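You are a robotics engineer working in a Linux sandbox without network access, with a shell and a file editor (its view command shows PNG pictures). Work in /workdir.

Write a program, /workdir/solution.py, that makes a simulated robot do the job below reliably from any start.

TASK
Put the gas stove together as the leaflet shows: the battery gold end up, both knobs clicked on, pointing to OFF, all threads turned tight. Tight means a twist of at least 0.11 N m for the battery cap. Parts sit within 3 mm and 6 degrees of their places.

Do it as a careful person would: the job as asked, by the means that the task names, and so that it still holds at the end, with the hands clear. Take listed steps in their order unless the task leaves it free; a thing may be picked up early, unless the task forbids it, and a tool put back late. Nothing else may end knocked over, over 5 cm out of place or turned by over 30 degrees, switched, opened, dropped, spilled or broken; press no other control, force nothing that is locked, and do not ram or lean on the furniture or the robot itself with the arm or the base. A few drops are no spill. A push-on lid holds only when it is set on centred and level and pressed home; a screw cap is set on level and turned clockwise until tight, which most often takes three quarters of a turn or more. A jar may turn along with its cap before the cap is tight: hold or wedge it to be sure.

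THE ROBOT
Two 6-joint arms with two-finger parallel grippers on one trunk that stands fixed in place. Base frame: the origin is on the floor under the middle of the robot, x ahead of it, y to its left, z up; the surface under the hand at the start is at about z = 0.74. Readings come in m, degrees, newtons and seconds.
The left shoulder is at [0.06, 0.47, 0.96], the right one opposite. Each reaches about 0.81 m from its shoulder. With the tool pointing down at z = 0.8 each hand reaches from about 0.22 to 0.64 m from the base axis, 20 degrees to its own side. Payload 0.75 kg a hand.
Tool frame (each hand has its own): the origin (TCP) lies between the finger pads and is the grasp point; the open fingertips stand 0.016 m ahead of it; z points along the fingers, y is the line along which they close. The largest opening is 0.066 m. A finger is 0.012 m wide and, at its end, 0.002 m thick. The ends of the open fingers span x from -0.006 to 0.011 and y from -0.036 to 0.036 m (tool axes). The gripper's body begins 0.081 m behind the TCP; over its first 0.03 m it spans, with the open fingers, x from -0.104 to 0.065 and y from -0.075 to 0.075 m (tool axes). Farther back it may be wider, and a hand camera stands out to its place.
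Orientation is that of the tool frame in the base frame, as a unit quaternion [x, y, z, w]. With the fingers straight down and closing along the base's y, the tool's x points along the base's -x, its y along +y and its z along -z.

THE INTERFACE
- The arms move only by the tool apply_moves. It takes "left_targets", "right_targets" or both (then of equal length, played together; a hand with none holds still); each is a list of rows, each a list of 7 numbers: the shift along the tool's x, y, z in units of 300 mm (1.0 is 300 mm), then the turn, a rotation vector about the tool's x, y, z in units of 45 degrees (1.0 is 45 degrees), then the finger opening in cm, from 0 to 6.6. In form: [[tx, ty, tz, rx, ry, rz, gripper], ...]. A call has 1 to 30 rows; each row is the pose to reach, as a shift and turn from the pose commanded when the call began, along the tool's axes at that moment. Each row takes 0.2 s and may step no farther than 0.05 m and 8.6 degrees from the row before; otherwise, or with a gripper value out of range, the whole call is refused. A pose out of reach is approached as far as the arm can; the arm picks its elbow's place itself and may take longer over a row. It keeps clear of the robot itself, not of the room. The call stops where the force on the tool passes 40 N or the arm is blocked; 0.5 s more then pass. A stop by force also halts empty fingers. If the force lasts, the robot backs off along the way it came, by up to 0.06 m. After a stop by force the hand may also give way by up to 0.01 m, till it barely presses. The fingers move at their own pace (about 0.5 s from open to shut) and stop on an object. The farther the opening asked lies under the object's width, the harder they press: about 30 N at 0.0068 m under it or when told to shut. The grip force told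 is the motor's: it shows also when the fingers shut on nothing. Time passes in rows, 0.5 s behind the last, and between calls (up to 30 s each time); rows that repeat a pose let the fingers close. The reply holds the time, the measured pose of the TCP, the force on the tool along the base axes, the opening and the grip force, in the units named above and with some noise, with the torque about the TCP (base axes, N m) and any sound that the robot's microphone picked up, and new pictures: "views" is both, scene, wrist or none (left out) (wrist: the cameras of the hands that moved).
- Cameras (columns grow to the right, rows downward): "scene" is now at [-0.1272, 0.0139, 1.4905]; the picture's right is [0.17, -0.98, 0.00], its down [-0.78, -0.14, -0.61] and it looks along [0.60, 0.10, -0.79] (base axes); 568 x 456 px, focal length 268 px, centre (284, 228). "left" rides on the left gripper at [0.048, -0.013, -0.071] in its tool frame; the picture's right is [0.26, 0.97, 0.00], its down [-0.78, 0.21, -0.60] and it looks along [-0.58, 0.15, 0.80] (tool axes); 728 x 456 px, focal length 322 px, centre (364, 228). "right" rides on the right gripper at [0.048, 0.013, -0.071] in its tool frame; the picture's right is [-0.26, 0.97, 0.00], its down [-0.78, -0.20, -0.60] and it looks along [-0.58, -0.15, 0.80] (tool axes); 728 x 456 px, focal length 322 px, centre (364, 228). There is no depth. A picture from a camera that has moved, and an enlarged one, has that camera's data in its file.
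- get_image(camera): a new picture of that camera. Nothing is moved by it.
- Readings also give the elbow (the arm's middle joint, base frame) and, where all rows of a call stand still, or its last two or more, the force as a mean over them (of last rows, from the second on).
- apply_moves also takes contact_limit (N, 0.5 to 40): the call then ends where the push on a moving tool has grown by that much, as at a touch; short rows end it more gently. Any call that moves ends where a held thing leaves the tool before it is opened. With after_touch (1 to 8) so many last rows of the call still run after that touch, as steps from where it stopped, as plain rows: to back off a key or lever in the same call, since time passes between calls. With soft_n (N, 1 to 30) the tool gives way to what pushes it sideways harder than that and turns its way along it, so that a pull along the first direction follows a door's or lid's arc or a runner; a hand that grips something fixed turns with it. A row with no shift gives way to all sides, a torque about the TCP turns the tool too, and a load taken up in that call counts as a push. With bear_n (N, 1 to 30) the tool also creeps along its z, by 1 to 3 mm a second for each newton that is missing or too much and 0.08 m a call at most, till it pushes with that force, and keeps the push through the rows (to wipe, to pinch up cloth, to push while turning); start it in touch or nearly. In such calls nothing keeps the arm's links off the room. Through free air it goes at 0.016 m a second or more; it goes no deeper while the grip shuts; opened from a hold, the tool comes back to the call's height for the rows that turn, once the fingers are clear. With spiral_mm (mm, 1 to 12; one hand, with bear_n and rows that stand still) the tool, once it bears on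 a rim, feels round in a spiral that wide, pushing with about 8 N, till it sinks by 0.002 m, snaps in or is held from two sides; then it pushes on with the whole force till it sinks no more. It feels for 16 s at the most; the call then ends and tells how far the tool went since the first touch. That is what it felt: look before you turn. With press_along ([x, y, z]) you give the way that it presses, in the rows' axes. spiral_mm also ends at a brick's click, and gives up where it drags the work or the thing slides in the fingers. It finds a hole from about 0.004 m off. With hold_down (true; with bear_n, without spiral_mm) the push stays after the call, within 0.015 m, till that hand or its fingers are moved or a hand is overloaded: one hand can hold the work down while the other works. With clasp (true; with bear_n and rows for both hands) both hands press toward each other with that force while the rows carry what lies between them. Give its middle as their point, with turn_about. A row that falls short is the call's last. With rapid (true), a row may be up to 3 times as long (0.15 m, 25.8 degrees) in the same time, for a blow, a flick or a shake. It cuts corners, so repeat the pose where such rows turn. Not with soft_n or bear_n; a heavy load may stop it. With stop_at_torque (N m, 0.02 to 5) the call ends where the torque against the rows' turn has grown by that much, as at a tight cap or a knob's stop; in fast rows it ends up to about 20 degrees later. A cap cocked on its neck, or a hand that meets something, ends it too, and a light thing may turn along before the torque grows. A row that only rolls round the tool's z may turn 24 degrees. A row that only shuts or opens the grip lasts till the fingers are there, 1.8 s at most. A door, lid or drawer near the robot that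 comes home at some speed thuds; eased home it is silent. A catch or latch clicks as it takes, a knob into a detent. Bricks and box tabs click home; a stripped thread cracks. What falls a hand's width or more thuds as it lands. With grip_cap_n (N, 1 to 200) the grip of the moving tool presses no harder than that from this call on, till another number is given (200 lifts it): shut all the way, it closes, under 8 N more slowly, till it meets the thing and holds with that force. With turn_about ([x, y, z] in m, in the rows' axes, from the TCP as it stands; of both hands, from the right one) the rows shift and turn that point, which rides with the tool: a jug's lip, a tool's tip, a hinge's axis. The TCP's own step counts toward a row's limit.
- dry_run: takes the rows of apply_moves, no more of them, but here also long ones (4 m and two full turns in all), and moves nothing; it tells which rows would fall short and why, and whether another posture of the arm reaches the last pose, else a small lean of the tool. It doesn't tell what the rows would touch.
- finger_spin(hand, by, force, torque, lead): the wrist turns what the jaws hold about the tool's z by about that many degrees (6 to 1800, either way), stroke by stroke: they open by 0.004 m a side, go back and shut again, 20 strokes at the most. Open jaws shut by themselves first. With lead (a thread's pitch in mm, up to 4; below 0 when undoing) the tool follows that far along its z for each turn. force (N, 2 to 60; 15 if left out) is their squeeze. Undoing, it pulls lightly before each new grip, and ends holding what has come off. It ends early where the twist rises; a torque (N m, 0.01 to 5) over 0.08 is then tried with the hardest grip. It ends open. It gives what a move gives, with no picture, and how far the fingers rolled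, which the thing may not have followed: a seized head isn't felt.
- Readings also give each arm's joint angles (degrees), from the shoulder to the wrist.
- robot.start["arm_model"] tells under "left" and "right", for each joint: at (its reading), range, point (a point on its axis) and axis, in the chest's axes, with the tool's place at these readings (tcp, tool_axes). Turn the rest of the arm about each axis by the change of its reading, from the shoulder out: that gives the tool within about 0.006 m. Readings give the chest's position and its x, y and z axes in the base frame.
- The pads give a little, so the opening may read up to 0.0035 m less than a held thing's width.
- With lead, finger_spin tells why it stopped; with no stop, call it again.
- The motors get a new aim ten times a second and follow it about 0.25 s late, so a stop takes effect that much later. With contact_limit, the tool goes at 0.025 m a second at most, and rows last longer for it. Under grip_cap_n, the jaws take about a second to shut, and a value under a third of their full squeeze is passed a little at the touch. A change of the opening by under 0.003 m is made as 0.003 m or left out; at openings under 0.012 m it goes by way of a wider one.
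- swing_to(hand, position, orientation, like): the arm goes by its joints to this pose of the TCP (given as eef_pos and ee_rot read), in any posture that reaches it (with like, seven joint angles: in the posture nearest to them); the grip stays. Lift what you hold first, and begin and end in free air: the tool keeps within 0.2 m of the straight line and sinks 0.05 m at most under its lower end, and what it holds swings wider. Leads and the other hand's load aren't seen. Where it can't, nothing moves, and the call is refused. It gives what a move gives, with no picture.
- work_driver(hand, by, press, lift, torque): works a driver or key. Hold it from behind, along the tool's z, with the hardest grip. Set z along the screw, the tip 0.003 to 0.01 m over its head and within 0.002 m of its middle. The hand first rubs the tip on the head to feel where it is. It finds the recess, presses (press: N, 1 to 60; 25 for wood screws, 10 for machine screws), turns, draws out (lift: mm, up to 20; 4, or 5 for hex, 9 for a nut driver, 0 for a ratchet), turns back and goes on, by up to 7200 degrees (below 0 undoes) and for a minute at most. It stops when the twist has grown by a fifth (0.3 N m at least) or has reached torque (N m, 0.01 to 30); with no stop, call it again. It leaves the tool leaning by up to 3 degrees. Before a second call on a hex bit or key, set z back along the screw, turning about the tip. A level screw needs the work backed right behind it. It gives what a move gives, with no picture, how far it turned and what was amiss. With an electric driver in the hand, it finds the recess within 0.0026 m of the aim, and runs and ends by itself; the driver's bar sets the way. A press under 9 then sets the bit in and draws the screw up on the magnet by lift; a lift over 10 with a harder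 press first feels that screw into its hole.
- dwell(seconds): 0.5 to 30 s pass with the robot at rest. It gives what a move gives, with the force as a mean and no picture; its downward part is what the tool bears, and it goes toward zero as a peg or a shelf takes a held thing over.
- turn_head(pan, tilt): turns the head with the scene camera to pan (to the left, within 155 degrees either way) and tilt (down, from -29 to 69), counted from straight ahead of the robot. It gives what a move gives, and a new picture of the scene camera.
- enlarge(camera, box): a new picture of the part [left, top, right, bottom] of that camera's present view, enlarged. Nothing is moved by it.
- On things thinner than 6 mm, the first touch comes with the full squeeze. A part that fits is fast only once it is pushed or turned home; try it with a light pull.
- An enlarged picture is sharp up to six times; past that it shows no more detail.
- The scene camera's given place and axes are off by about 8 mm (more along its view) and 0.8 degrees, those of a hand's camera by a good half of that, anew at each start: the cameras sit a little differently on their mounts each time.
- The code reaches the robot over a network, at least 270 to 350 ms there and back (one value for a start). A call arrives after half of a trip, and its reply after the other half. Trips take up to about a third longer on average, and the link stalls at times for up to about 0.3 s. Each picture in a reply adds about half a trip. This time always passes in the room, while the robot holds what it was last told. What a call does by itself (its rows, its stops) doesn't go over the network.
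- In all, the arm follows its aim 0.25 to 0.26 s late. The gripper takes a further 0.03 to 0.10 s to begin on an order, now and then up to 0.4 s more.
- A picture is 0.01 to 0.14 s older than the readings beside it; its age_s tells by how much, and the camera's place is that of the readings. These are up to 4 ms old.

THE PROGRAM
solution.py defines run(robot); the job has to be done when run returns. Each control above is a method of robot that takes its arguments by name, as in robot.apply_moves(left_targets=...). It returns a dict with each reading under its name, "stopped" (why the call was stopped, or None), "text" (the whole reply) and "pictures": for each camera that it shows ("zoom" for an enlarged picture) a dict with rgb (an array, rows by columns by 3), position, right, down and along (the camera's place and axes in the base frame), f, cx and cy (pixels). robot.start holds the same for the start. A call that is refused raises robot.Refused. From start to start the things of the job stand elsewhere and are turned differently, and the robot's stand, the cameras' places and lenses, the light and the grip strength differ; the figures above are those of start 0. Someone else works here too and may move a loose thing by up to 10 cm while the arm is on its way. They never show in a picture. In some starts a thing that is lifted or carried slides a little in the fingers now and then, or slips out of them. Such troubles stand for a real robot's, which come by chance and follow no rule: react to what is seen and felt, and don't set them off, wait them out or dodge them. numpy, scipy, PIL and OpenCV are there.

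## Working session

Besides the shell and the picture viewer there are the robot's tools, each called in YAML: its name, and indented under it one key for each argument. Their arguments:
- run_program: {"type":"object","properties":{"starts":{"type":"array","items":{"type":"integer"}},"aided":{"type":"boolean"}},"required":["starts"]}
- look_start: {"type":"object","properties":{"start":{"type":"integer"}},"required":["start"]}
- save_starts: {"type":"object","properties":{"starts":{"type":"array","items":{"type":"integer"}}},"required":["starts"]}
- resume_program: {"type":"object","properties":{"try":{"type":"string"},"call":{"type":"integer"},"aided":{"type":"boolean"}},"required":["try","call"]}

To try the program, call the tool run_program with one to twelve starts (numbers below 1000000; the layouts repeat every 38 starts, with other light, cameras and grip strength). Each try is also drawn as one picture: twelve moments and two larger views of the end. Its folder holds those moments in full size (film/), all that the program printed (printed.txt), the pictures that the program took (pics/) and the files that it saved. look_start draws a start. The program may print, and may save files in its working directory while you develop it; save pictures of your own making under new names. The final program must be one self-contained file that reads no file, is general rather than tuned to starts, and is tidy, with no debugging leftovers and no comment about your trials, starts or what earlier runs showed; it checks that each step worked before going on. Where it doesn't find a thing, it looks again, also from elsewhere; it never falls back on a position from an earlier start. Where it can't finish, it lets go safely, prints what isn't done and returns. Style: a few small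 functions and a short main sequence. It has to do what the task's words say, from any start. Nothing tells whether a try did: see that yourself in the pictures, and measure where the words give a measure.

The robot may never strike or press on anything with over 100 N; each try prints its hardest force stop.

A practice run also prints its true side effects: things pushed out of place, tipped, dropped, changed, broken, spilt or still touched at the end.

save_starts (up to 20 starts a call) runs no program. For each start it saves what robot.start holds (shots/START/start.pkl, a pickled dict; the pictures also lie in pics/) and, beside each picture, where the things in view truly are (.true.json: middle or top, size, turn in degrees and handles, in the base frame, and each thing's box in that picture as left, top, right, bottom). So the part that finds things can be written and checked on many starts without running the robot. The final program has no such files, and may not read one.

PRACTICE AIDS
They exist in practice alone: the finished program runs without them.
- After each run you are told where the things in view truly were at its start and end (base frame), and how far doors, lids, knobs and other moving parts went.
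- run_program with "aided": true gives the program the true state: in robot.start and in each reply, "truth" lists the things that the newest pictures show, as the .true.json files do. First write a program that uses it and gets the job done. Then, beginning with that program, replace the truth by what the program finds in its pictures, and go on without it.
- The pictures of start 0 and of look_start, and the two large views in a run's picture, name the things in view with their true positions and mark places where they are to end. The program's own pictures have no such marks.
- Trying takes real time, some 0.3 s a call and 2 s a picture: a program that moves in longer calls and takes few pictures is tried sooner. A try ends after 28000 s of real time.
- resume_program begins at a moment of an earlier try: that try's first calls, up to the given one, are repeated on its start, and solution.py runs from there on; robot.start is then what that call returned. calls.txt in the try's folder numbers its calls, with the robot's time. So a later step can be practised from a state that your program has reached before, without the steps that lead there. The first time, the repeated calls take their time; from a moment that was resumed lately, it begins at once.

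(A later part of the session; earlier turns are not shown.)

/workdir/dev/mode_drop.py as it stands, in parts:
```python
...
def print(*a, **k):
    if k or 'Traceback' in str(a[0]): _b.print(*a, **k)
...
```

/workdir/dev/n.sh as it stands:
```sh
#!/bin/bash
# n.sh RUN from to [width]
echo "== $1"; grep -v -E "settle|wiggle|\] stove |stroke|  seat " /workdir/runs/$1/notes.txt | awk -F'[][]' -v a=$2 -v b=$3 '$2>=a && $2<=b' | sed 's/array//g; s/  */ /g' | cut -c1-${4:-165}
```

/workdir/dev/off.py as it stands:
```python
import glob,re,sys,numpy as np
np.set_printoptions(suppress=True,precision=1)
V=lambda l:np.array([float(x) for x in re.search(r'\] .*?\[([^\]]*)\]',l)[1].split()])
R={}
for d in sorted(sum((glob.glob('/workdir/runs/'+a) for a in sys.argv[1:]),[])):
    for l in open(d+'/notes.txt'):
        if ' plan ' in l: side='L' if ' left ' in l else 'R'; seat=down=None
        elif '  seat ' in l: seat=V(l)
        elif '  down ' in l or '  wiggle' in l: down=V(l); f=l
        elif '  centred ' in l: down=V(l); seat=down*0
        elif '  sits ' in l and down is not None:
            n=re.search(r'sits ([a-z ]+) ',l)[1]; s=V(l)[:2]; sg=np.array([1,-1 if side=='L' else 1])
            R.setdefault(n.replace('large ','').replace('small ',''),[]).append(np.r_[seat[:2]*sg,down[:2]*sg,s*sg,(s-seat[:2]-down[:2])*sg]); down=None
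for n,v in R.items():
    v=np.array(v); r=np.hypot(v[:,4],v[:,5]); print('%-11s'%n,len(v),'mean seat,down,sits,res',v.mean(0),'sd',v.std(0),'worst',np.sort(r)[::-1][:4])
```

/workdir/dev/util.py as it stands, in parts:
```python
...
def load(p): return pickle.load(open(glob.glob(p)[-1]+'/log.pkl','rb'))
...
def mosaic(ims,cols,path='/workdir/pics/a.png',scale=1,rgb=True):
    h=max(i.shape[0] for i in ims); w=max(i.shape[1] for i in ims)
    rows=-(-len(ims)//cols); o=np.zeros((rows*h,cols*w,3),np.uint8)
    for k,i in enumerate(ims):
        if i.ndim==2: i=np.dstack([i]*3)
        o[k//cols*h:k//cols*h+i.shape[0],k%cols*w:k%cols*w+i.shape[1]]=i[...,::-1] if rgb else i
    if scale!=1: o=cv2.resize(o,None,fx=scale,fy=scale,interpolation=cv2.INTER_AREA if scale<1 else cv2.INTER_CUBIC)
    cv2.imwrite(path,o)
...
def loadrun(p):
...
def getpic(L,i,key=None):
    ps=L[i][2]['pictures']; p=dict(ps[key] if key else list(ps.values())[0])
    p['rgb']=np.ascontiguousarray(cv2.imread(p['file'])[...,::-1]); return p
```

run_program:
  starts: [111,112,113,114,115,116,117,118]

```text
start 111: the program ran to its end; ended at 1146 s after 662 calls; force stops 0; side effects: none; picture: runs/023_start111/film.png
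truly, at the start (base frame, m): drip ring middle [0.473, -0.457, 0.748], turned -97.0 degrees; large burner base middle [0.327, -0.587, 0.752], turned -65.0 degrees; large flame ring middle [0.325, -0.458, 0.749], turned -99.0 degrees; large burner cap middle [0.311, -0.305, 0.748], turned -138.0 degrees; pan support middle [0.732, -0.53, 0.772], turned 131.0 degrees; drip ring middle [0.497, 0.289, 0.748], turned -6.0 degrees; small burner base middle [0.485, 0.405, 0.752], turned -81.0 degrees; small flame ring middle [0.385, 0.431, 0.749], turned 146.0 degrees; small burner cap middle [0.367, 0.249, 0.748], turned 26.0 degrees; pan support middle [0.76, 0.381, 0.772], turned 78.0 degrees; igniter battery middle [0.312, 0.356, 0.765], turned -47.0 degrees; stove knob middle [0.319, -0.113, 0.754], turned -59.0 degrees; stove knob middle [0.329, 0.179, 0.754], turned -153.0 degrees; battery cap middle [0.306, -0.2, 0.752], turned 17.0 degrees; gas stove middle [0.515, -0.061, 0.785], turned -90.0 degrees
truly, at the end (base frame, m): drip ring middle [0.541, -0.185, 0.818], turned -52.0 degrees; large burner base middle [0.539, 0.085, 0.826], turned -68.0 degrees; large flame ring middle [0.539, 0.086, 0.84], turned -15.0 degrees; large burner cap middle [0.538, 0.086, 0.85], turned -78.0 degrees; pan support middle [0.54, -0.184, 0.835], turned 180.0 degrees; drip ring middle [0.541, 0.084, 0.818], turned -23.0 degrees; small burner base middle [0.541, -0.185, 0.826], turned -116.0 degrees; small flame ring middle [0.541, -0.186, 0.84], turned 102.0 degrees; small burner cap middle [0.541, -0.186, 0.85], turned 13.0 degrees; pan support middle [0.541, 0.084, 0.835], turned 0.0 degrees; stove knob middle [0.415, -0.111, 0.824], turned -89.0 degrees; stove knob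 middle [0.415, 0.011, 0.824], turned -91.0 degrees; battery cap middle [0.585, -0.05, 0.822], turned 52.0 degrees
large burner cap: it is no longer as it was seen
The stove is put together.

start 112: the program ran to its end; ended at 1000 s after 636 calls; force stops 0; side effects: none; picture: runs/023_start112/film.png
truly, at the start (base frame, m): drip ring middle [0.479, -0.514, 0.748], turned 73.0 degrees; large burner base middle [0.3, -0.402, 0.752], turned -170.0 degrees; large flame ring middle [0.322, -0.529, 0.749], turned -86.0 degrees; large burner cap middle [0.284, -0.275, 0.748], turned 137.0 degrees; pan support middle [0.696, -0.511, 0.772], turned -120.0 degrees; drip ring middle [0.384, 0.31, 0.748], turned -114.0 degrees; small burner base middle [0.38, 0.484, 0.752], turned -32.0 degrees; small flame ring middle [0.488, 0.459, 0.749], turned -138.0 degrees; small burner cap middle [0.316, -0.115, 0.748], turned -160.0 degrees; pan support middle [0.684, 0.356, 0.772], turned 54.0 degrees; igniter battery middle [0.346, 0.179, 0.765], turned -9.0 degrees; stove knob middle [0.323, 0.073, 0.754], turned -108.0 degrees; stove knob middle [0.34, -0.03, 0.754], turned -95.0 degrees; battery cap middle [0.315, -0.195, 0.752], turned -103.0 degrees; gas stove middle [0.515, -0.061, 0.785], turned -90.0 degrees
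truly, at the end (base frame, m): drip ring middle [0.541, -0.185, 0.818], turned 126.0 degrees; large burner base middle [0.54, 0.084, 0.826], turned -48.0 degrees; large flame ring middle [0.539, 0.084, 0.84], turned 58.0 degrees; large burner cap middle [0.539, 0.084, 0.85], turned 86.0 degrees; pan support middle [0.541, -0.185, 0.835], turned -90.0 degrees; drip ring middle [0.541, 0.084, 0.818], turned -170.0 degrees; small burner base middle [0.54, -0.184, 0.826], turned -112.0 degrees; small flame ring middle [0.541, -0.184, 0.84], turned 161.0 degrees; small burner cap middle [0.541, -0.184, 0.85], turned -169.0 degrees; pan support middle [0.542, 0.085, 0.835], turned 0.0 degrees; stove knob middle [0.415, 0.011, 0.824], turned -91.0 degrees; stove knob middle [0.415, -0.111, 0.824], turned -89.0 degrees; battery cap middle [0.585, -0.05, 0.822], turned -95.0 degrees
The stove is put together.

start 113: the program ran to its end; ended at 195 s after 115 calls; force stops 0; side effects: gs cell on the floor; picture: runs/023_start113/film.png
truly, at the start (base frame, m): drip ring middle [0.478, -0.272, 0.748], turned -91.0 degrees; large burner base middle [0.457, -0.424, 0.752], turned 106.0 degrees; large flame ring middle [0.331, -0.331, 0.749], turned 102.0 degrees; large burner cap middle [0.325, -0.147, 0.748], turned 168.0 degrees; pan support middle [0.695, -0.315, 0.772], turned 99.0 degrees; drip ring middle [0.421, 0.624, 0.748], turned 39.0 degrees; small burner base middle [0.332, 0.357, 0.752], turned 51.0 degrees; small flame ring middle [0.295, 0.482, 0.749], turned -15.0 degrees; small burner cap middle [0.443, 0.426, 0.748], turned -54.0 degrees; pan support middle [0.651, 0.535, 0.772], turned -83.0 degrees; igniter battery middle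 [0.263, 0.227, 0.765], turned -15.0 degrees; stove knob middle [0.305, 0.052, 0.754], turned -51.0 degrees; stove knob middle [0.317, 0.193, 0.754], turned -90.0 degrees; battery cap middle [0.33, -0.057, 0.752], turned 3.0 degrees; gas stove middle [0.515, 0.089, 0.785], turned -90.0 degrees
truly, at the end (base frame, m): drip ring middle [0.478, -0.272, 0.748], turned -91.0 degrees; large burner base middle [0.457, -0.424, 0.752], turned 106.0 degrees; large flame ring middle [0.331, -0.331, 0.749], turned 102.0 degrees; large burner cap middle [0.325, -0.147, 0.748], turned 168.0 degrees; pan support middle [0.695, -0.315, 0.772], turned 99.0 degrees; drip ring middle [0.421, 0.624, 0.748], turned 39.0 degrees; small burner base middle [0.332, 0.357, 0.752], turned 51.0 degrees; small flame ring middle [0.295, 0.482, 0.749], turned -15.0 degrees; small burner cap middle [0.443, 0.426, 0.748], turned -54.0 degrees; pan support middle [0.651, 0.535, 0.772], turned -83.0 degrees; stove knob middle [0.305, 0.052, 0.754], turned -51.0 degrees; stove knob middle [0.317, 0.193, 0.754], turned -90.0 degrees; battery cap middle [0.33, -0.057, 0.752], turned 3.0 degrees; puttu barrel middle [0.505, -0.84, 0.808], turned -90.0 degrees; puttu barrel middle [0.42, -0.88, 0.808], turned -90.0 degrees
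battery: stopped in row 5 (left hand): the held thing left the tool; the commanded pose is now the measured one
Stopped, as the battery could not be found. Not done: battery, battery cap, drip ring, drip ring, large base, small base, large flame ring, small flame ring, large burner cap, small burner cap, pan support, pan support, knob, knob

start 114: the program ran to its end; ended at 1563 s after 826 calls; force stops 1, the hardest at 48 N; side effects: none; picture: runs/023_start114/film.png
truly, at the start (base frame, m): drip ring middle [0.429, -0.276, 0.748], turned 104.0 degrees; large burner base middle [0.228, -0.258, 0.752], turned 91.0 degrees; large flame ring middle [0.506, -0.423, 0.749], turned -97.0 degrees; large burner cap middle [0.299, -0.307, 0.748], turned 85.0 degrees; pan support middle [0.663, -0.337, 0.772], turned -168.0 degrees; drip ring middle [0.492, 0.488, 0.748], turned -159.0 degrees; small burner base middle [0.252, 0.455, 0.752], turned 163.0 degrees; small flame ring middle [0.306, 0.579, 0.749], turned -170.0 degrees; small burner cap middle [0.352, 0.404, 0.748], turned -57.0 degrees; pan support middle [0.735, 0.396, 0.772], turned -114.0 degrees; igniter battery middle [0.264, 0.379, 0.765], turned 71.0 degrees; stove knob middle [0.291, 0.193, 0.754], turned -68.0 degrees; stove knob middle [0.256, 0.079, 0.754], turned 26.0 degrees; battery cap middle [0.253, -0.047, 0.752], turned 34.0 degrees; gas stove middle [0.465, 0.089, 0.785], turned -90.0 degrees
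truly, at the end (base frame, m): drip ring middle [0.489, -0.034, 0.818], turned 156.0 degrees; large burner base middle [0.49, 0.234, 0.826], turned -118.0 degrees; large flame ring middle [0.49, 0.232, 0.84], turned -118.0 degrees; large burner cap middle [0.49, 0.232, 0.85], turned 96.0 degrees; pan support middle [0.49, -0.034, 0.835], turned -180.0 degrees; drip ring middle [0.489, 0.234, 0.818], turned -178.0 degrees; small burner base middle [0.489, -0.035, 0.826], turned -147.0 degrees; small flame ring middle [0.489, -0.035, 0.84], turned 178.0 degrees; small burner cap middle [0.489, -0.035, 0.85], turned -33.0 degrees; pan support middle [0.49, 0.234, 0.835], turned 0.0 degrees; stove knob middle [0.365, 0.161, 0.824], turned -91.0 degrees; stove knob middle [0.365, 0.039, 0.824], turned -90.0 degrees; battery cap middle [0.535, 0.1, 0.822], turned 114.0 degrees
small base: it is no longer as it was seen
pan support: no hand can get at it
pan support: stopped in row 23 (left hand): the force on the tool passed its limit at 48 N (the readings are from after the stop); the commanded pose is now the measured one
pan support: something is in the fingers' way
The stove is put together.

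start 115: the program ran to its end; ended at 1150 s after 661 calls; force stops 0; side effects: none; picture: runs/023_start115/film.png
truly, at the start (base frame, m): drip ring middle [0.478, -0.318, 0.748], turned 98.0 degrees; large burner base middle [0.298, -0.345, 0.752], turned -126.0 degrees; large flame ring middle [0.423, -0.455, 0.749], turned 156.0 degrees; large burner cap middle [0.295, -0.165, 0.748], turned 110.0 degrees; pan support middle [0.745, -0.413, 0.772], turned -146.0 degrees; drip ring middle [0.554, 0.446, 0.748], turned -72.0 degrees; small burner base middle [0.344, 0.351, 0.752], turned -130.0 degrees; small flame ring middle [0.335, 0.527, 0.749], turned 179.0 degrees; small burner cap middle [0.433, 0.443, 0.748], turned -172.0 degrees; pan support middle [0.74, 0.43, 0.772], turned 2.0 degrees; igniter battery middle [0.305, 0.154, 0.765], turned 167.0 degrees; stove knob middle [0.319, 0.035, 0.754], turned 15.0 degrees; stove knob middle [0.419, 0.345, 0.754], turned -6.0 degrees; battery cap middle [0.277, -0.049, 0.752], turned -37.0 degrees; gas stove middle [0.515, 0.039, 0.785], turned -90.0 degrees
truly, at the end (base frame, m): drip ring middle [0.541, -0.085, 0.818], turned 148.0 degrees; large burner base middle [0.541, 0.185, 0.826], turned -105.0 degrees; large flame ring middle [0.54, 0.185, 0.84], turned -99.0 degrees; large burner cap middle [0.54, 0.185, 0.85], turned 149.0 degrees; pan support middle [0.541, -0.084, 0.835], turned -90.0 degrees; drip ring middle [0.54, 0.184, 0.818], turned -131.0 degrees; small burner base middle [0.54, -0.084, 0.826], turned 143.0 degrees; small flame ring middle [0.539, -0.085, 0.84], turned 112.0 degrees; small burner cap middle [0.54, -0.086, 0.85], turned -133.0 degrees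; pan support middle [0.542, 0.185, 0.835], turned 0.0 degrees; stove knob middle [0.415, -0.011, 0.824], turned -89.0 degrees; stove knob middle [0.415, 0.111, 0.824], turned -91.0 degrees; battery cap middle [0.585, 0.05, 0.822], turned 4.0 degrees
small burner cap: it does not sit right
The stove is put together.

start 116: the program ran to its end; ended at 1059 s after 654 calls; force stops 0; side effects: none; picture: runs/023_start116/film.png
truly, at the start (base frame, m): drip ring middle [0.549, -0.447, 0.748], turned -60.0 degrees; large burner base middle [0.334, -0.37, 0.752], turned 178.0 degrees; large flame ring middle [0.314, -0.496, 0.749], turned 128.0 degrees; large burner cap middle [0.306, -0.262, 0.748], turned -156.0 degrees; pan support middle [0.771, -0.415, 0.772], turned 165.0 degrees; drip ring middle [0.449, 0.315, 0.748], turned 170.0 degrees; small burner base middle [0.267, 0.427, 0.752], turned 121.0 degrees; small flame ring middle [0.382, 0.449, 0.749], turned 96.0 degrees; small burner cap middle [0.591, 0.28, 0.748], turned 132.0 degrees; pan support middle [0.651, 0.428, 0.772], turned -87.0 degrees; igniter battery middle [0.304, 0.072, 0.765], turned 53.0 degrees; stove knob middle [0.294, -0.057, 0.754], turned 144.0 degrees; stove knob middle [0.308, 0.017, 0.754], turned -103.0 degrees; battery cap middle [0.336, -0.159, 0.752], turned -140.0 degrees; gas stove middle [0.515, -0.061, 0.785], turned -90.0 degrees
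truly, at the end (base frame, m): drip ring middle [0.541, -0.184, 0.818], turned -1.0 degrees; large burner base middle [0.54, 0.086, 0.826], turned -94.0 degrees; large flame ring middle [0.538, 0.086, 0.84], turned -96.0 degrees; large burner cap middle [0.539, 0.086, 0.85], turned -42.0 degrees; pan support middle [0.54, -0.185, 0.835], turned -180.0 degrees; drip ring middle [0.54, 0.084, 0.818], turned 126.0 degrees; small burner base middle [0.54, -0.186, 0.826], turned -6.0 degrees; small flame ring middle [0.54, -0.186, 0.84], turned 42.0 degrees; small burner cap middle [0.54, -0.185, 0.85], turned 59.0 degrees; pan support middle [0.541, 0.085, 0.835], turned -89.0 degrees; stove knob middle [0.415, -0.111, 0.824], turned -90.0 degrees; stove knob middle [0.415, 0.011, 0.824], turned -91.0 degrees; battery cap middle [0.585, -0.05, 0.822], turned -104.0 degrees
The stove is put together.

start 117: the program ran to its end; ended at 924 s after 555 calls; force stops 0; side effects: none; picture: runs/023_start117/film.png
truly, at the start (base frame, m): drip ring middle [0.413, -0.294, 0.748], turned -95.0 degrees; large burner base middle [0.264, -0.196, 0.752], turned 84.0 degrees; large flame ring middle [0.276, -0.312, 0.749], turned 77.0 degrees; large burner cap middle [0.284, -0.097, 0.748], turned 121.0 degrees; pan support middle [0.648, -0.332, 0.772], turned 41.0 degrees; drip ring middle [0.432, 0.557, 0.748], turned -34.0 degrees; small burner base middle [0.272, 0.465, 0.752], turned 111.0 degrees; small flame ring middle [0.241, 0.556, 0.749], turned -29.0 degrees; small burner cap middle [0.231, 0.279, 0.748], turned 57.0 degrees; pan support middle [0.667, 0.503, 0.772], turned 76.0 degrees; igniter battery middle [0.287, 0.346, 0.765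], turned -10.0 degrees; stove knob middle [0.282, 0.138, 0.754], turned -128.0 degrees; stove knob middle [0.243, 0.217, 0.754], turned 129.0 degrees; battery cap middle [0.281, -0.016, 0.752], turned -121.0 degrees; gas stove middle [0.465, 0.089, 0.785], turned -90.0 degrees
truly, at the end (base frame, m): drip ring middle [0.491, -0.035, 0.818], turned -48.0 degrees; large burner base middle [0.49, 0.234, 0.826], turned 63.0 degrees; large flame ring middle [0.491, 0.234, 0.84], turned 26.0 degrees; large burner cap middle [0.49, 0.235, 0.85], turned 100.0 degrees; pan support middle [0.491, -0.033, 0.835], turned 90.0 degrees; drip ring middle [0.491, 0.234, 0.818], turned -74.0 degrees; small burner base middle [0.491, -0.035, 0.826], turned 152.0 degrees; small flame ring middle [0.491, -0.034, 0.84], turned 151.0 degrees; small burner cap middle [0.491, -0.035, 0.85], turned 146.0 degrees; pan support middle [0.491, 0.234, 0.835], turned 0.0 degrees; stove knob middle [0.365, 0.039, 0.824], turned -91.0 degrees; stove knob middle [0.365, 0.161, 0.824], turned -91.0 degrees; battery cap middle [0.535, 0.1, 0.822], turned -141.0 degrees
The stove is put together.

start 118: the program ran to its end; ended at 1119 s after 666 calls; force stops 0; side effects: none; picture: runs/023_start118/film.png
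truly, at the start (base frame, m): drip ring middle [0.445, -0.328, 0.748], turned -101.0 degrees; large burner base middle [0.428, -0.5, 0.752], turned -99.0 degrees; large flame ring middle [0.287, -0.32, 0.749], turned 120.0 degrees; large burner cap middle [0.328, -0.087, 0.748], turned 60.0 degrees; pan support middle [0.656, -0.378, 0.772], turned 5.0 degrees; drip ring middle [0.473, 0.444, 0.748], turned -123.0 degrees; small burner base middle [0.324, 0.378, 0.752], turned 12.0 degrees; small flame ring middle [0.297, 0.487, 0.749], turned 7.0 degrees; small burner cap middle [0.328, 0.194, 0.748], turned 15.0 degrees; pan support middle [0.71, 0.41, 0.772], turned 96.0 degrees; igniter battery middle [0.276, 0.144, 0.765], turned 104.0 degrees; stove knob middle [0.301, 0.001, 0.754], turned 123.0 degrees; stove knob middle [0.328, 0.098, 0.754], turned -100.0 degrees; battery cap middle [0.29, -0.188, 0.752], turned 23.0 degrees; gas stove middle [0.515, 0.039, 0.785], turned -90.0 degrees
truly, at the end (base frame, m): drip ring middle [0.541, -0.086, 0.818], turned -83.0 degrees; large burner base middle [0.539, 0.185, 0.826], turned -19.0 degrees; large flame ring middle [0.539, 0.184, 0.84], turned -124.0 degrees; large burner cap middle [0.54, 0.184, 0.85], turned 63.0 degrees; pan support middle [0.542, -0.085, 0.835], turned 0.0 degrees; drip ring middle [0.541, 0.184, 0.818], turned -165.0 degrees; small burner base middle [0.54, -0.086, 0.826], turned -86.0 degrees; small flame ring middle [0.54, -0.086, 0.84], turned -62.0 degrees; small burner cap middle [0.54, -0.086, 0.85], turned 42.0 degrees; pan support middle [0.54, 0.186, 0.835], turned 90.0 degrees; stove knob middle [0.415, -0.011, 0.824], turned -91.0 degrees; stove knob middle [0.415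, 0.111, 0.824], turned -91.0 degrees; battery cap middle [0.585, 0.05, 0.822], turned 3.0 degrees
battery: it is no longer as it was seen
small burner cap: it does not sit right
The stove is put together.
```

```bash
cd /workdir; export OMP_NUM_THREADS=1; dev/n.sh 023_start113 40 120 200; python dev/off.py '023*'; for d in runs/023*; do echo $d $(grep -c "settle 4" $d/notes.txt) $(grep -c "wiggle" $d/notes.txt); done; for d in runs/020*; do echo $d $(grep -c "settle 4" $d/notes.txt) $(grep -c "wiggle" $d/notes.txt); done
```

```text
== 023_start113
[41] hob 1 0.61 [1.37 1.58 1.91]
[43] hob 7 0.62 [ 1.15 -0.12 -0.32]
[45] hob 3 0.62 [1.06 0.48 1.07]
[47] hob 2 0.6 [-0.82 0.01 -0.49]
[49] hob 5 0.64 [-2.22 -0.41 -1.26]
[51] hob 1 0.64 [-1.17 -0.23 -0.23]
[53] hob 2 0.68 [-1.13 0.33 -1.22]
[54] right 10 [-0.28 -0.46 0.42 3.1 -2.12 -2.34] [ 2.26 4.01 -3.29] [-0.39 -0.14 -0.15] [513.69 108.4 810. ]
[66] found pan support 0.83 197.09 [645.02 546.56 740.05]
[66] found pan support 0.82 188.62 [ 699.64 -305.23 739.97]
[66] found drip ring 0.83 111.83 [ 480.75 -264.53 739.97]
[66] found drip ring 0.8 99.71 [413.33 631.74 740. ]
[66] found large base 0.84 67.34 [ 462.42 -415.79 740.02]
[66] found large flame ring 0.93 59.38 [ 334.79 -324.83 739.97]
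[66] found small flame ring 0.89 49.15 [289.13 488.31 739.97]
[66] found knob 0.91 48.15 [315.02 199.36 739.99]
[66] found battery 0.91 46.49 [260.36 232.01 739.98]
[66] found small base 0.75 43.11 [328.16 362.94 740. ]
[66] found knob 0.95 37.79 [304.29 57.61 739.98]
[66] found battery cap 1.0 31.12 [330.62 -50.52 740. ]
[66] found small burner cap 1.0 27.59 [438.05 433.67 740. ]
[66] found large burner cap 1.0 23.11 [ 326.32 -141.32 740. ]
[66] plan battery left direct 2.9 (0, 0, 0) 20 [260.36 232.01 739.98] 0 [583.69 109.23 780. ] 0
[68] inspect battery 0.85 [-0.62 -1.15 -1.46] turn [-0.01 -0.08 -0. ]
[73] gripped 0.0248 [ 0.53 -0.35 -0.54]
[74] STOPPED stopped in row 5 (left hand): the held thing left the tool; the commanded pose is now the measured one
[74] TROUBLE battery stopped in row 5 (left hand): the held thing left the tool; the commanded pose is now the measured one
[85] leads []
[87] trace battery [259.74 230.87 763.52] []
battery     7 mean seat,down,sits,res [-0.5 -0.6  0.3  0.4 -0.5  0.3 -0.3  0.4] sd [0.8 0.4 0.3 0.4 0.5 0.4 0.8 0.5] worst [1.4 1.  0.8 0.7]
battery cap 7 mean seat,down,sits,res [-0.1  0.  -0.2  0.   0.3  0.2  0.6  0.1] sd [0.6 0.8 1.9 0.9 0.1 0.2 2.  1.5] worst [0.6 0.5 0.4 0.3]
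drip ring   14 mean seat,down,sits,res [ 0.3  0.1  0.3  0.6  1.1  0.5  0.5 -0.2] sd [0.7 0.3 0.6 0.6 0.6 0.4 0.7 0.5] worst [1.7 1.6 1.6 1.6]
base        14 mean seat,down,sits,res [ 0.4 -0.   0.3  0.6  0.4  0.1 -0.2 -0.4] sd [0.9 0.6 0.6 0.5 0.5 0.5 0.9 0.6] worst [1.2 1.1 1.1 1. ]
flame ring  14 mean seat,down,sits,res [ 0.   0.  -0.1 -0.1  0.3 -0.5  0.4 -0.4] sd [0.  0.  0.7 0.6 1.  0.9 0.7 0.8] worst [2.2 2.  2.  2. ]
burner cap  16 mean seat,down,sits,res [ 0.   0.  -0.2  0.3  0.2 -0.8  0.4 -1.1] sd [0.  0.  0.6 0.7 1.  1.8 1.  1.8] worst [6.9 2.9 2.2 2.2]
pan support 14 mean seat,down,sits,res [ 0.   0.1  1.   1.   0.9  0.5 -0.1 -0.5] sd [0.6 0.4 0.8 0.5 0.6 0.5 0.8 0.6] worst [2.1 1.8 1.7 1.6]
knob        14 mean seat,down,sits,res [-0.1  0.2  0.5  0.5  1.2  0.4  0.8 -0.3] sd [0.1 0.5 0.5 0.6 0.2 0.5 0.6 0.9] worst [1.6 1.6 1.5 1.5]
runs/023_start111 9 3
runs/023_start112 8 2
runs/023_start113 0 0
runs/023_start114 15 10
runs/023_start115 7 3
runs/023_start116 9 5
runs/023_start117 5 0
runs/023_start118 5 5
runs/020_start103 19 8
runs/020_start104 7 2
runs/020_start105 9 1
runs/020_start106 10 3
runs/020_start107 5 1
runs/020_start108 9 2
runs/020_start109 6 2
runs/020_start110 10 3
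```

View /workdir/runs/023_start113/film.png

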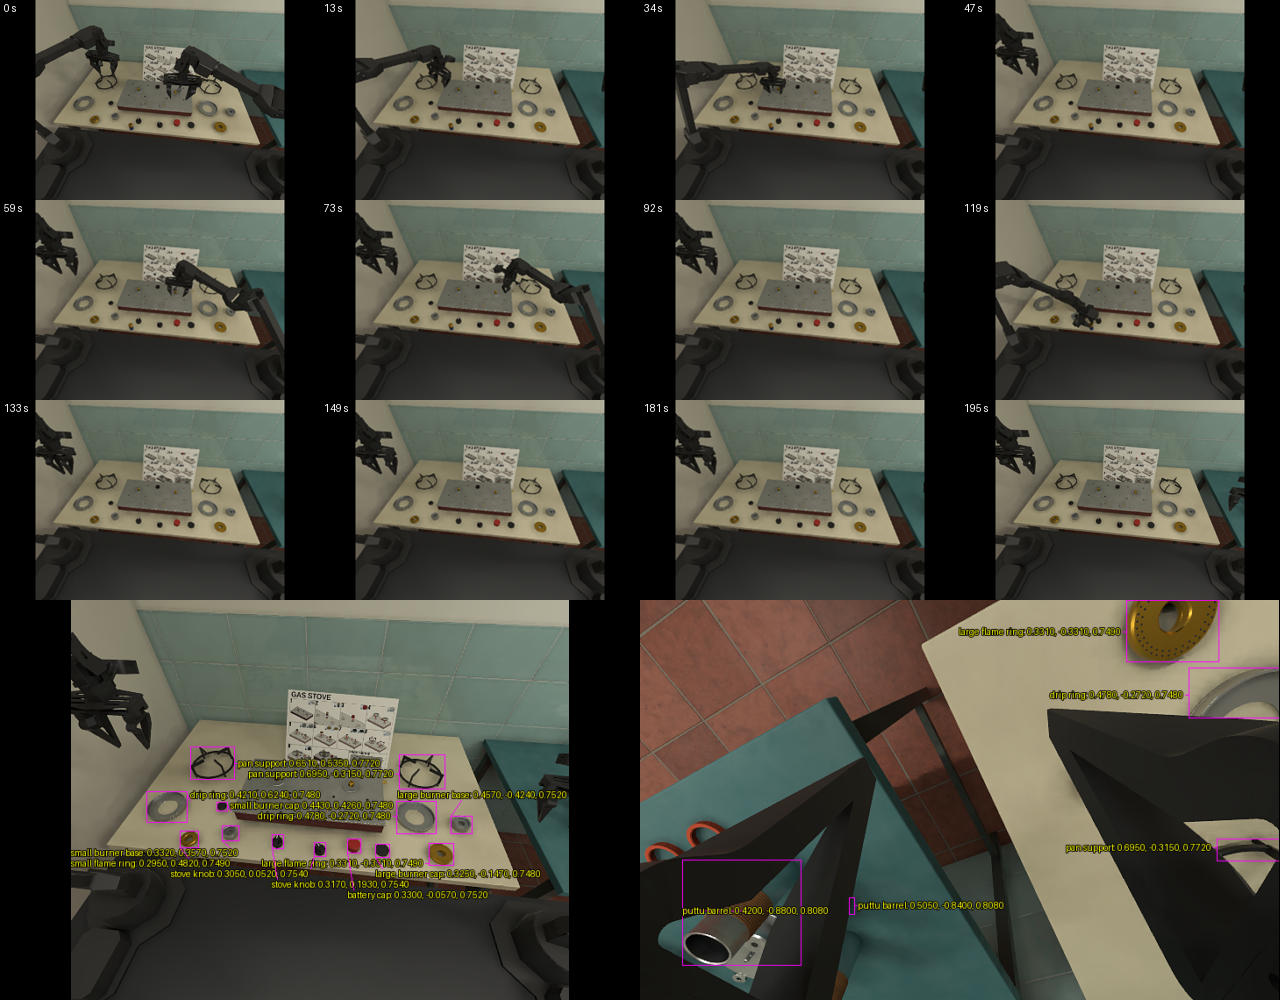

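```bash
cd /workdir; export OMP_NUM_THREADS=1; python - <<'E'
import pickle,numpy as np
np.set_printoptions(suppress=True,precision=3,linewidth=200)
L=pickle.load(open('runs/023_start113/log.pkl','rb'))
for i in range(72,78):
    n,kw,r=L[i]; print(i,n,r['t'],r['left_eef_pos'],r['left_width'],r['stopped'],[l for l in r['text'].split('\n') if 'heard' in l])
print(np.array(L[74][1]['left_targets'])[:9]*[300,300,300,45,45,45,1])
E
grep -n -E "TROUBLE|STOPPED" runs/023_start114/notes.txt | cut -c1-150
```

```text
72 apply_moves 117.3 [0.2686, 0.2247, 0.7915] 0.0461 None []
73 apply_moves 118.9 [0.2685, 0.2249, 0.7913] 0.0248 None []
74 apply_moves 121.3 [0.3248, 0.2011, 0.8429] 0.0179 stopped in row 5 (left hand): the held thing left the tool; the commanded pose is now the measured one ['heard: thud, thud']
75 apply_moves 123.0 [0.3251, 0.2012, 0.8429] 0.0318 None []
76 apply_moves 124.8 [0.3264, 0.1981, 0.9009] 0.0318 None []
77 apply_moves 126.2 [0.3265, 0.198, 0.9014] 0.0318 None []
[[-18.125   6.997 -28.385  -1.608  -1.079   0.997   1.7  ]
 [-27.991   6.503 -49.299  -1.608  -1.372   1.339   1.7  ]
 [-24.342  28.463 -42.738  -2.347  -0.921  -4.193   1.7  ]
 [-26.614  51.324 -42.33   -4.034  -1.064  -8.852   1.7  ]
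 [-33.185  73.564 -51.303  -5.558  -1.342 -13.426   1.7  ]
 [-45.974  86.301 -76.198  -7.363  -2.31  -15.133   1.7  ]
 [-54.319  96.623 -92.671  -8.023  -2.576 -17.302   1.7  ]
 [-56.548 117.375 -92.559  -8.444  -2.081 -22.328   1.7  ]
 [-59.014 140.175 -92.071 -10.099  -2.238 -26.965   1.7  ]]
187:[418] TROUBLE small base it is no longer as it was seen
289:[622] TROUBLE pan support no hand can get at it
300:[644] STOPPED stopped in row 23 (left hand): the force on the tool passed its limit at 48 N (the readings are from after the stop); the commanded 
304:[653] TROUBLE pan support stopped in row 23 (left hand): the force on the tool passed its limit at 48 N (the readings are from after the stop); th
316:[681] TROUBLE pan support something is in the fingers' way
```

```bash
cd /workdir; awk -F'[][]' '/plan pan support/{f=1} f' runs/023_start114/notes.txt | grep -v -E "settle|\] stove " | sed 's/array//g; s/  */ /g' | cut -c1-190 | head -70
```

```text
[634] plan pan support left direct 11.0 (45, 0, -0.082) -15 [742.12 390.26 740.21] 0 [495.44 229.21 803. ] 0
[636] inspect pan support 0.8 [ 0.18 -1.4 -0.03] turn [ 0.07 -0.18 -0.06]
[643] gripped 0.0042 [ 1.16 -0.62 -1.31]
[644] STOPPED stopped in row 23 (left hand): the force on the tool passed its limit at 48 N (the readings are from after the stop); the commanded pose is now the measured one
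[646] held 0.0083 [0.12 0.1 0. ] [-0.06 0.13 -0.13]
[649] put [3.47 0.35 3.44] [9.3 0.5 0.5]
[653] TROUBLE pan support stopped in row 23 (left hand): the force on the tool passed its limit at 48 N (the readings are from after the stop); the commanded pose is now the measured one
[664] leads [(([747.93, 384.15, 771.02]), 0, 0.81, 200)]
[666] trace pan support [747.93 384.15 771.02] [(([745.7 , 385.27, 772.93]), 0, 0.87, 439)]
[668] trace pan support [742.29 388.87 772.04] [(([745.38, 384.96, 772.67]), 0, 0.86, 429)]
[668] at [745.85 385.42 772.93] 0.0
[668] plan pan support left direct 11.5 (45, 0, 0.082) 45 [745.85 385.42 741.08] 0 [495.44 229.21 803. ] 0
[670] inspect pan support 0.8 [-3.36 0.61 -2.23] turn [-0.03 0.29 -0. ]
[681] TROUBLE pan support something is in the fingers' way
[692] leads [(([745.19, 378.67, 771.41]), 0, 0.81, 201)]
[694] trace pan support [745.19 378.67 771.41] [(([742.94, 380.52, 772.14]), 0, 0.89, 447)]
[696] trace pan support [742.49 386.03 770.7 ] [(([742.83, 379.89, 773.13]), 1, 0.89, 426)]
[696] at [743.02 380.66 772.14] 0.0
[696] plan pan support left direct 6.2 (0, -0.07, 0) 38 [743.02 380.66 740.29] 0 [495.44 229.21 803. ] 0
[698] inspect pan support 0.83 [-0.31 -0.6 -1.52] turn [ 0.17 -0.29 -0.15]
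[705] gripped 0.0055 [ 0.31 -0.48 -0.02]
[708] held 0.51 [-1.01 -0.15 -0.33] [ 0.41 0.73 -0.15]
[708] seat [-1.24 -0.38 -0.69]
[715] down [-0.51 -0.56 2.16] [-0.7 1.3 2.8]
[721] sits pan support 0.78 [-0.44 -0.32 0.24] lean 0.0563 turn -0.32 210.94 -281.37
[727] plan pan support right direct 1.0 (0, -0.042, 0) 20 [ 663.14 -345.29 740. ] 0 [492.02 -40.77 803. ] 0
[729] inspect pan support 0.86 [-0.64 0.91 0.33] turn [ 0.04 -0.14 0.1 ]
[737] gripped 0.0055 [-1.11 0.17 0.26]
[739] held 0.46 [-0.13 0.09 0.21] [ 0.17 0.29 -0.14]
[739] seat [ 0.27 -0.43 0.1 ]
[746] down [0.42 0.98 0.95] [-1.7 -2.2 1.2]
[752] sits pan support 0.79 [0.89 0.65 0.29] lean 0.0304 turn 0.0551 228.72 -303.63
[758] plan knob left direct 0.7 (0, 0, 0) 10 [296.03 190.47 740. ] 0 [369.32 157.5 810. ] 0
[760] inspect knob 0.91 [-0.79 -2.64 0.47] turn [-0.09 0.03 1.85]
[767] gripped 0.0108 [-0.79 0.53 0.86]
[769] held 0.93 [ 0.18 0.97 -0.58] [0.61 0.52 0.7 ]
[769] seat [-0.12 -0.51 0.09]
[773] down [ 0.68 -1.24 5.48] [-4.6 3.6 15.5]
[775] wiggle 0.002 [ 0.75 -1.65 5.45] [-5.5 5.1 16.7]
[777] wiggle 0.003 [ 0.63 -1.07 -1.17] [ 0.6 -0.3 1.9]
[778] down [ 0.62 -1.05 -0.39] [-0.8 1.2 5.9]
[779] press [ 0.78 -1.46 -0.49] [-2.4 1.9 10.1] []
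[780] press [ 0.52 -1.22 -1.56] [-4.5 3.1 16.9] ['heard: snap']
[786] sits knob 0.78 [ 1.05 -0.93 -0. ] lean 1.29 turn -1.75 41.64 -0.32
[792] plan knob left direct 1.2 (180, 0, 0) 0 [259.34 76.08 739.99] 0 [367.76 34.11 810. ] 0
[794] inspect knob 0.89 [ 0.18 -2.47 0.59] turn [ 0.11 -0.01 0.63]
[801] gripped 0.0108 [-0.09 0.67 -1.25]
[804] held 1.0 [-0.36 -0.25 -0.26] [ 0.72 0.63 -0.32]
[804] seat [-0.08 -0.83 0.03]
[811] down [ 0.11 -1.76 6.38] [-1.5 3.3 13.5]
[813] wiggle 0.002 [-0.07 -0.7 -2.72] [ 3.1 -2.4 0.6]
[814] down [-0.05 -0.99 0.4 ] [-0.4 1.8 3.5]
[815] press [ 0.17 -1.28 0.28] [-3.3 6.3 6.2] []
[816] press [ 0.81 -1.99 0.2 ] [-1.1 3.6 9.8] []
[817] press [ 1.03 -2.35 -0.3 ] [-2.1 3.6 11.9] []
[818] press [ 1.44 -2.61 -0.6 ] [-2.3 5.9 15.1] []
[819] press [ 1.8 -3.1 -1.47] [-2.6 5.2 17.9] ['heard: snap']
[826] sits knob 0.81 [ 1.39 0.42 -0.01] lean 1.08 turn -1.57 52.97 3.01
```

```bash
cd /workdir; export OMP_NUM_THREADS=1; cat dev/see.py; cat dev/rp.py; grep -n "found pan" runs/023_start114/notes.txt; sed -n 283,299p runs/023_start114/notes.txt | cut -c1-170;  python - <<'E'
import pickle,numpy as np
np.set_printoptions(suppress=True,precision=3,linewidth=200)
L=pickle.load(open('runs/023_start114/log.pkl','rb'))
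for i in range(642,650):
    n,kw,r=L[i]; print(i,n,len(kw.get('left_targets',[])),r.get('t'),r.get('left_eef_pos'),r.get('left_ee_rot'),r.get('left_width'),r.get('left_wrist_force'),r.get('left_joint angles'),[l for l in r['text'].split('\n') if 'heard' in l])
E
```

```text
import sys
exec(open('/workdir/dev/util.py').read())
ims=[]
for arg in sys.argv[1:]:
    if not arg.isdigit():
        d=sorted(glob.glob('/workdir/runs/'+arg))[-1]; L=loadrun(d); S=pickle.load(open(d+'/shown.pkl','rb')); continue
    i=int(arg)
    im=getpic(L,i)['rgb']; im=(255*(im/255.)**.7).astype(np.uint8); P=[p for k,p in S if k==i]
    if P and not os.environ.get('FULL'):
        p=np.vstack(P); c=(p.min(0)+p.max(0))/2; z=380/max(np.ptp(p,axis=0).max()*1.15,110); z=max(z,.6)
        im=cv2.warpAffine(im,np.array([[z,0,200-z*(c[0]-.5)],[0,z,200-z*(c[1]-.5)]]),(400,400),flags=cv2.INTER_CUBIC); P=[(p-c)*z+200.5]
    elif not os.environ.get('FULL'): im=cv2.resize(im,None,fx=400/im.shape[1],fy=400/im.shape[1],interpolation=cv2.INTER_AREA)
    for p in P:
        for u,v in p:
            if 0<=u<im.shape[1] and 0<=v<im.shape[0]: im[int(v-.5):int(v-.5)+2,int(u-.5):int(u-.5)+2]=(0,255,0)
    cv2.putText(im,str(i),(5,20),0,.7,(255,255,0),2); ims.append(im)
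mosaic(ims,min(len(ims),2 if os.environ.get('FULL') else 4))
# offline replay helpers
exec(open('/workdir/dev/util.py').read())
class Replay:
    class Refused(Exception): pass
    class End(Exception): pass
    def __init__(s,L): s.L=L; s.i=0; s.start=s._rep(0)
    def _rep(s,i):
        r=dict(s.L[i][2]); r['pictures']={k:getpic(s.L,i,k) for k in r['pictures']}; return r
    def __getattr__(s,name):
        def call(**kw):
            s.i+=1
            if s.i>=len(s.L): raise Replay.End()
            assert s.L[s.i][0]==name,(s.i,s.L[s.i][0],name)
            return s._rep(s.i)
        return call
def run_code(run):
    d=sorted(glob.glob('/workdir/runs/'+run))[-1]
    return open(d+'/solution.py').read().split('# ---- development wrapper')[0]
def last_reading(L,i):
    while 'left_eef_pos' not in L[i][2]: i-=1
    return L[i][2]
def view_at(L,i,arms,scene=None):
    cam=L[i][1].get('camera')
    pic=getpic(L,i)
    if cam=='scene': return View(pic,scene.pose)
    a=arms[cam]; a.take(last_reading(L,i)); return a.look(pic)
def overlay(view,T,E,im=None,col=(0,255,0),scale=1):
    im=cv2.resize(view.rgb,None,fx=scale,fy=scale,interpolation=cv2.INTER_CUBIC) if im is None else im
    for u,v in view.pixel(carry(T,E[:,:3]))*scale:
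        if 1<=u<im.shape[1]-1 and 1<=v<im.shape[0]-1: im[int(v-.5):int(v-.5)+2,int(u-.5):int(u-.5)+2]=col
    return im
def note(*a): pass
26:[66] found pan support 0.85 207.79 [744.18 388.73 739.99]
27:[66] found pan support 0.84 198.29 [ 663.14 -345.29  740.  ]
[606]   settle 4 [ 0.77  0.69 -1.63]
[607]   down [-0.85  0.23  2.32] [-1.3  2.1  0.8]
[610]   settle 3 [-0.46 -0.82 -0.06]
[610]   centred [-0.46 -0.82  4.04] [ 2.1 -3.1  1.8]
[616]   sits small burner cap 0.89 [-0.46 -0.47  0.01] lean 0.63 turn 0.0 17.27 10.44
[622] stove 0.92 [-0.17 -0.03 -0.  ] -0.0118
[622] TROUBLE pan support no hand can get at it
[632] stove 0.93 [-0.17 -0.03 -0.  ] -0.0109
[632] leads []
[634] trace pan support [744.18 388.73 771.84] [(array([742.08, 390.12, 772.06]), 0, 0.86, 237)]
[634]   at [742.12 390.26 772.06] 0.0
[634] plan pan support left direct 11.0 (45, 0, -0.082) -15 [742.12 390.26 740.21] 0 [495.44 229.21 803.  ] 0
[636]   inspect pan support 0.8 [ 0.18 -1.4  -0.03] turn [ 0.07 -0.18 -0.06]
[639]   settle 2 [ 0.33 -0.47 -0.92]
[640]   settle 1 [-0.02  0.38  1.28]
[642]   settle 2 [ 0.4   0.89 -0.47]
[643]   gripped 0.0042 [ 1.16 -0.62 -1.31]
642 apply_moves 1 1111.5 [0.6596, 0.4252, 0.7677] [0.838, 0.525, 0.111, -0.103] 0.0249 [-10.2, 1.8, 1.7] [10.0, 67.3, 0.0, 34.8, -17.8, 77.0, -102.1] []
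643 apply_moves 3 1113.3 [0.6604, 0.4237, 0.7668] [0.84, 0.521, 0.113, -0.101] 0.0042 [-1.3, 0.1, 2.6] [10.1, 67.2, 0.0, 35.1, -17.9, 76.4, -102.3] []
644 apply_moves 23 1118.9 [0.4394, 0.278, 0.9052] [0.666, 0.723, 0.142, -0.114] 0.004 [-4.0, 4.0, -0.2] [35.1, 25.0, 0.0, 87.6, -18.2, 79.2, -44.9] []
645 apply_moves 20 1123.9 [0.6635, 0.4244, 0.7927] [0.838, 0.526, 0.115, -0.092] 0.0021 [-1.2, 1.1, -0.5] [9.8, 65.0, 0.0, 34.4, -17.1, 78.2, -102.8] []
646 get_image 0 None None None None None None []
647 apply_moves 2 1126.7 [0.6637, 0.4246, 0.7824] [0.838, 0.526, 0.114, -0.093] 0.0015 [-10.3, 3.1, 3.7] [9.7, 66.2, 0.0, 34.1, -17.2, 77.6, -102.7] []
648 apply_moves 1 1127.8 [0.6639, 0.4243, 0.7771] [0.839, 0.523, 0.117, -0.09] 0.0015 [13.0, -0.6, -0.7] [9.8, 65.8, 0.0, 35.7, -17.3, 75.7, -102.6] []
649 apply_moves 6 1129.9 [0.6626, 0.4246, 0.7699] [0.839, 0.524, 0.119, -0.088] 0.0013 [9.3, 0.5, 0.5] [9.8, 65.4, 0.0, 38.1, -17.4, 73.6, -101.7] []
```

View /workdir/runs/023_start114/film.png

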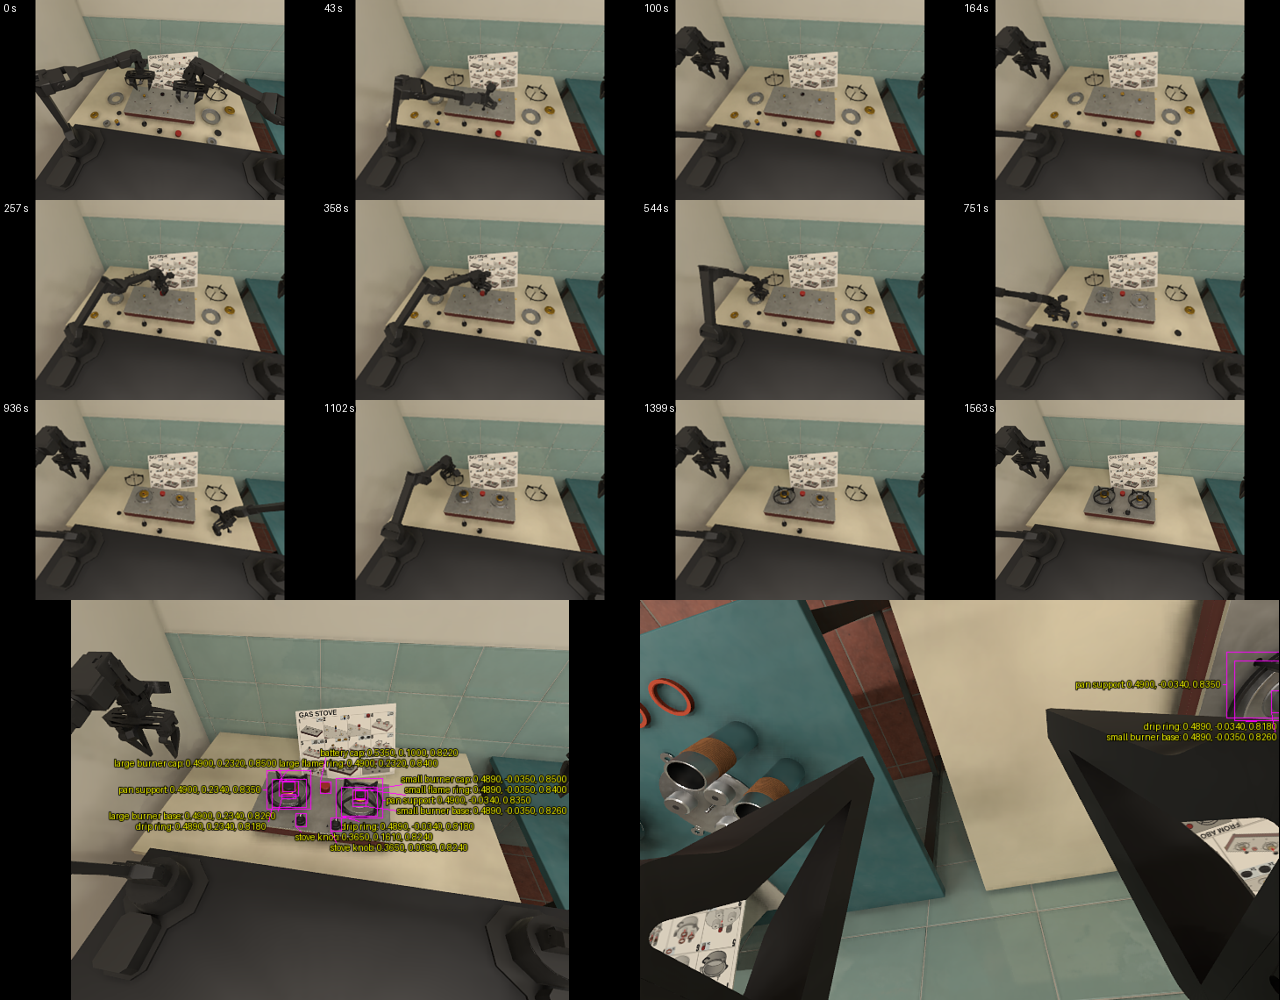

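```bash
cd /workdir; export OMP_NUM_THREADS=1; cat dev/plantest.py | head -40; grep -n "^\[54\]\|left 10\|left 9" runs/023_start114/notes.txt | cut -c1-200; python - <<'E'
exec(open('/workdir/dev/util.py').read())
L=loadrun('/workdir/runs/023_start114')
ims=[(255*(getpic(L,i)['rgb']/255.)**.7).astype(np.uint8) for i in (636,646,670,698)]
mosaic(ims,2)
E
```

```text
import sys,time,json,pickle
exec(open('/workdir/dev/all.py').read())
NAMES = {"igniter battery": "battery", "stove knob": "knob", "large burner base": "large base", "small burner base": "small base"}
np.set_printoptions(suppress=True,linewidth=200,precision=0)
def note(*a): global cost; cost=a[4]
import os; TIP=int(os.environ.get('TIP',0)); np.random.seed(0)
class A:
    def __init__(s,side): s.side=side; s.pose=parked(side); s.adrift=False; s.bad=[]; s.width=.03
    def move(s,*goals):
        for g in goals:
            for T in between(s.pose,g,.035,7):
                T=eased(s.side,T)
                q=inverse(s.side,T); r=norm(T[:3,3]-HAND*T[:3,2]-shoulder(s.side))
                if r>.6 or abs(q[3])>90 or q[4]<8 or q[4]>124 or q[1]>69 or q[1]<-103 or q[2]>177 or abs(q[5])>172: s.bad.append((round(r,3),q))
            s.pose=g
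for s in map(int,sys.argv[1:]):
    th=json.load(open(f'/workdir/shots/{s}/pics/000_scene.true.json'))['things']
    b=Bench.__new__(Bench); b.arms=[A('left'),A('right')]; b.parts=[]; b.failures=[]
    c=[t for t in th if t['name']=='gas stove'][0]['centre']; b.stove=shift(c[0],c[1]+.011,HOB)
    for t in th:
        name=NAMES.get(t['name'],t['name'])
        if name in KINDS: b.parts.append(Part(name,shift(*t['centre'][:2],TABLE)@turn('z',t['yaw']+(45 if name=='pan support' else 90))))
    out=[]; t0=time.time()
    for name,place in STEPS:
        c=[p for p in b.parts if p.name==name and not p.fitted]
        if not c: out.append('?'); continue
        part=max(c,key=lambda p:p.pose[1,3]*np.sign(place[1])); kind=part.kind
        seat=b.stove@shift(*place,kind.seat)@turn('z',45*(kind.shape is SUPPORT)); o=''
        if TIP and kind.shape.radius<.05 and not (name=='battery' and TIP>100): part.pose=shift(*part.pose[:3,3])@kind.shape.resting(np.random.rand()*360,TIP,np.random.rand()*kind.period)
        for k in range(5):
            try: plan=b.route(part,seat); direct=plan.direct
            except Trouble: o+='XXXX '+name; break
            o+='%s%d(%.0f)'%(plan.arm.side[0],plan.tilt,cost)+('R' if plan.hold.angle==45 else '')
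            g=gripping(plan.hold,plan.tilt); a=plan.arm
            b.travel(a,plan.source@viewing(g,kind.shape)); a.move(plan.source@g); a.held=inv(g)
            b.travel(a,shift(z=(kind.entry-kind.seat if direct else .004)+.012)@plan.target@g,part); a.move(plan.target@g,plan.target@viewing(g,kind.shape))
            part.pose=plan.target
            for a in b.arms:
                if a.bad: o+='!!%s%d%s'%(a.side[0],len(a.bad),a.bad[len(a.bad)//2]); a.bad=[]
            if direct: break
12:[32] left 10 [ 0.04 -0.18  0.55 -2.54 -2.83 -1.07] [-2.89  3.83 -2.72] [-0.21 -0.15 -0.12] [466.72  92.45 810.  ]
24:[54] right 10 [-0.44 -0.06  0.09 -0.72  0.82  2.08] [ 1.96  4.21 -3.33] [-0.28 -0.19 -0.11] [468.73  94.54 810.  ]
```

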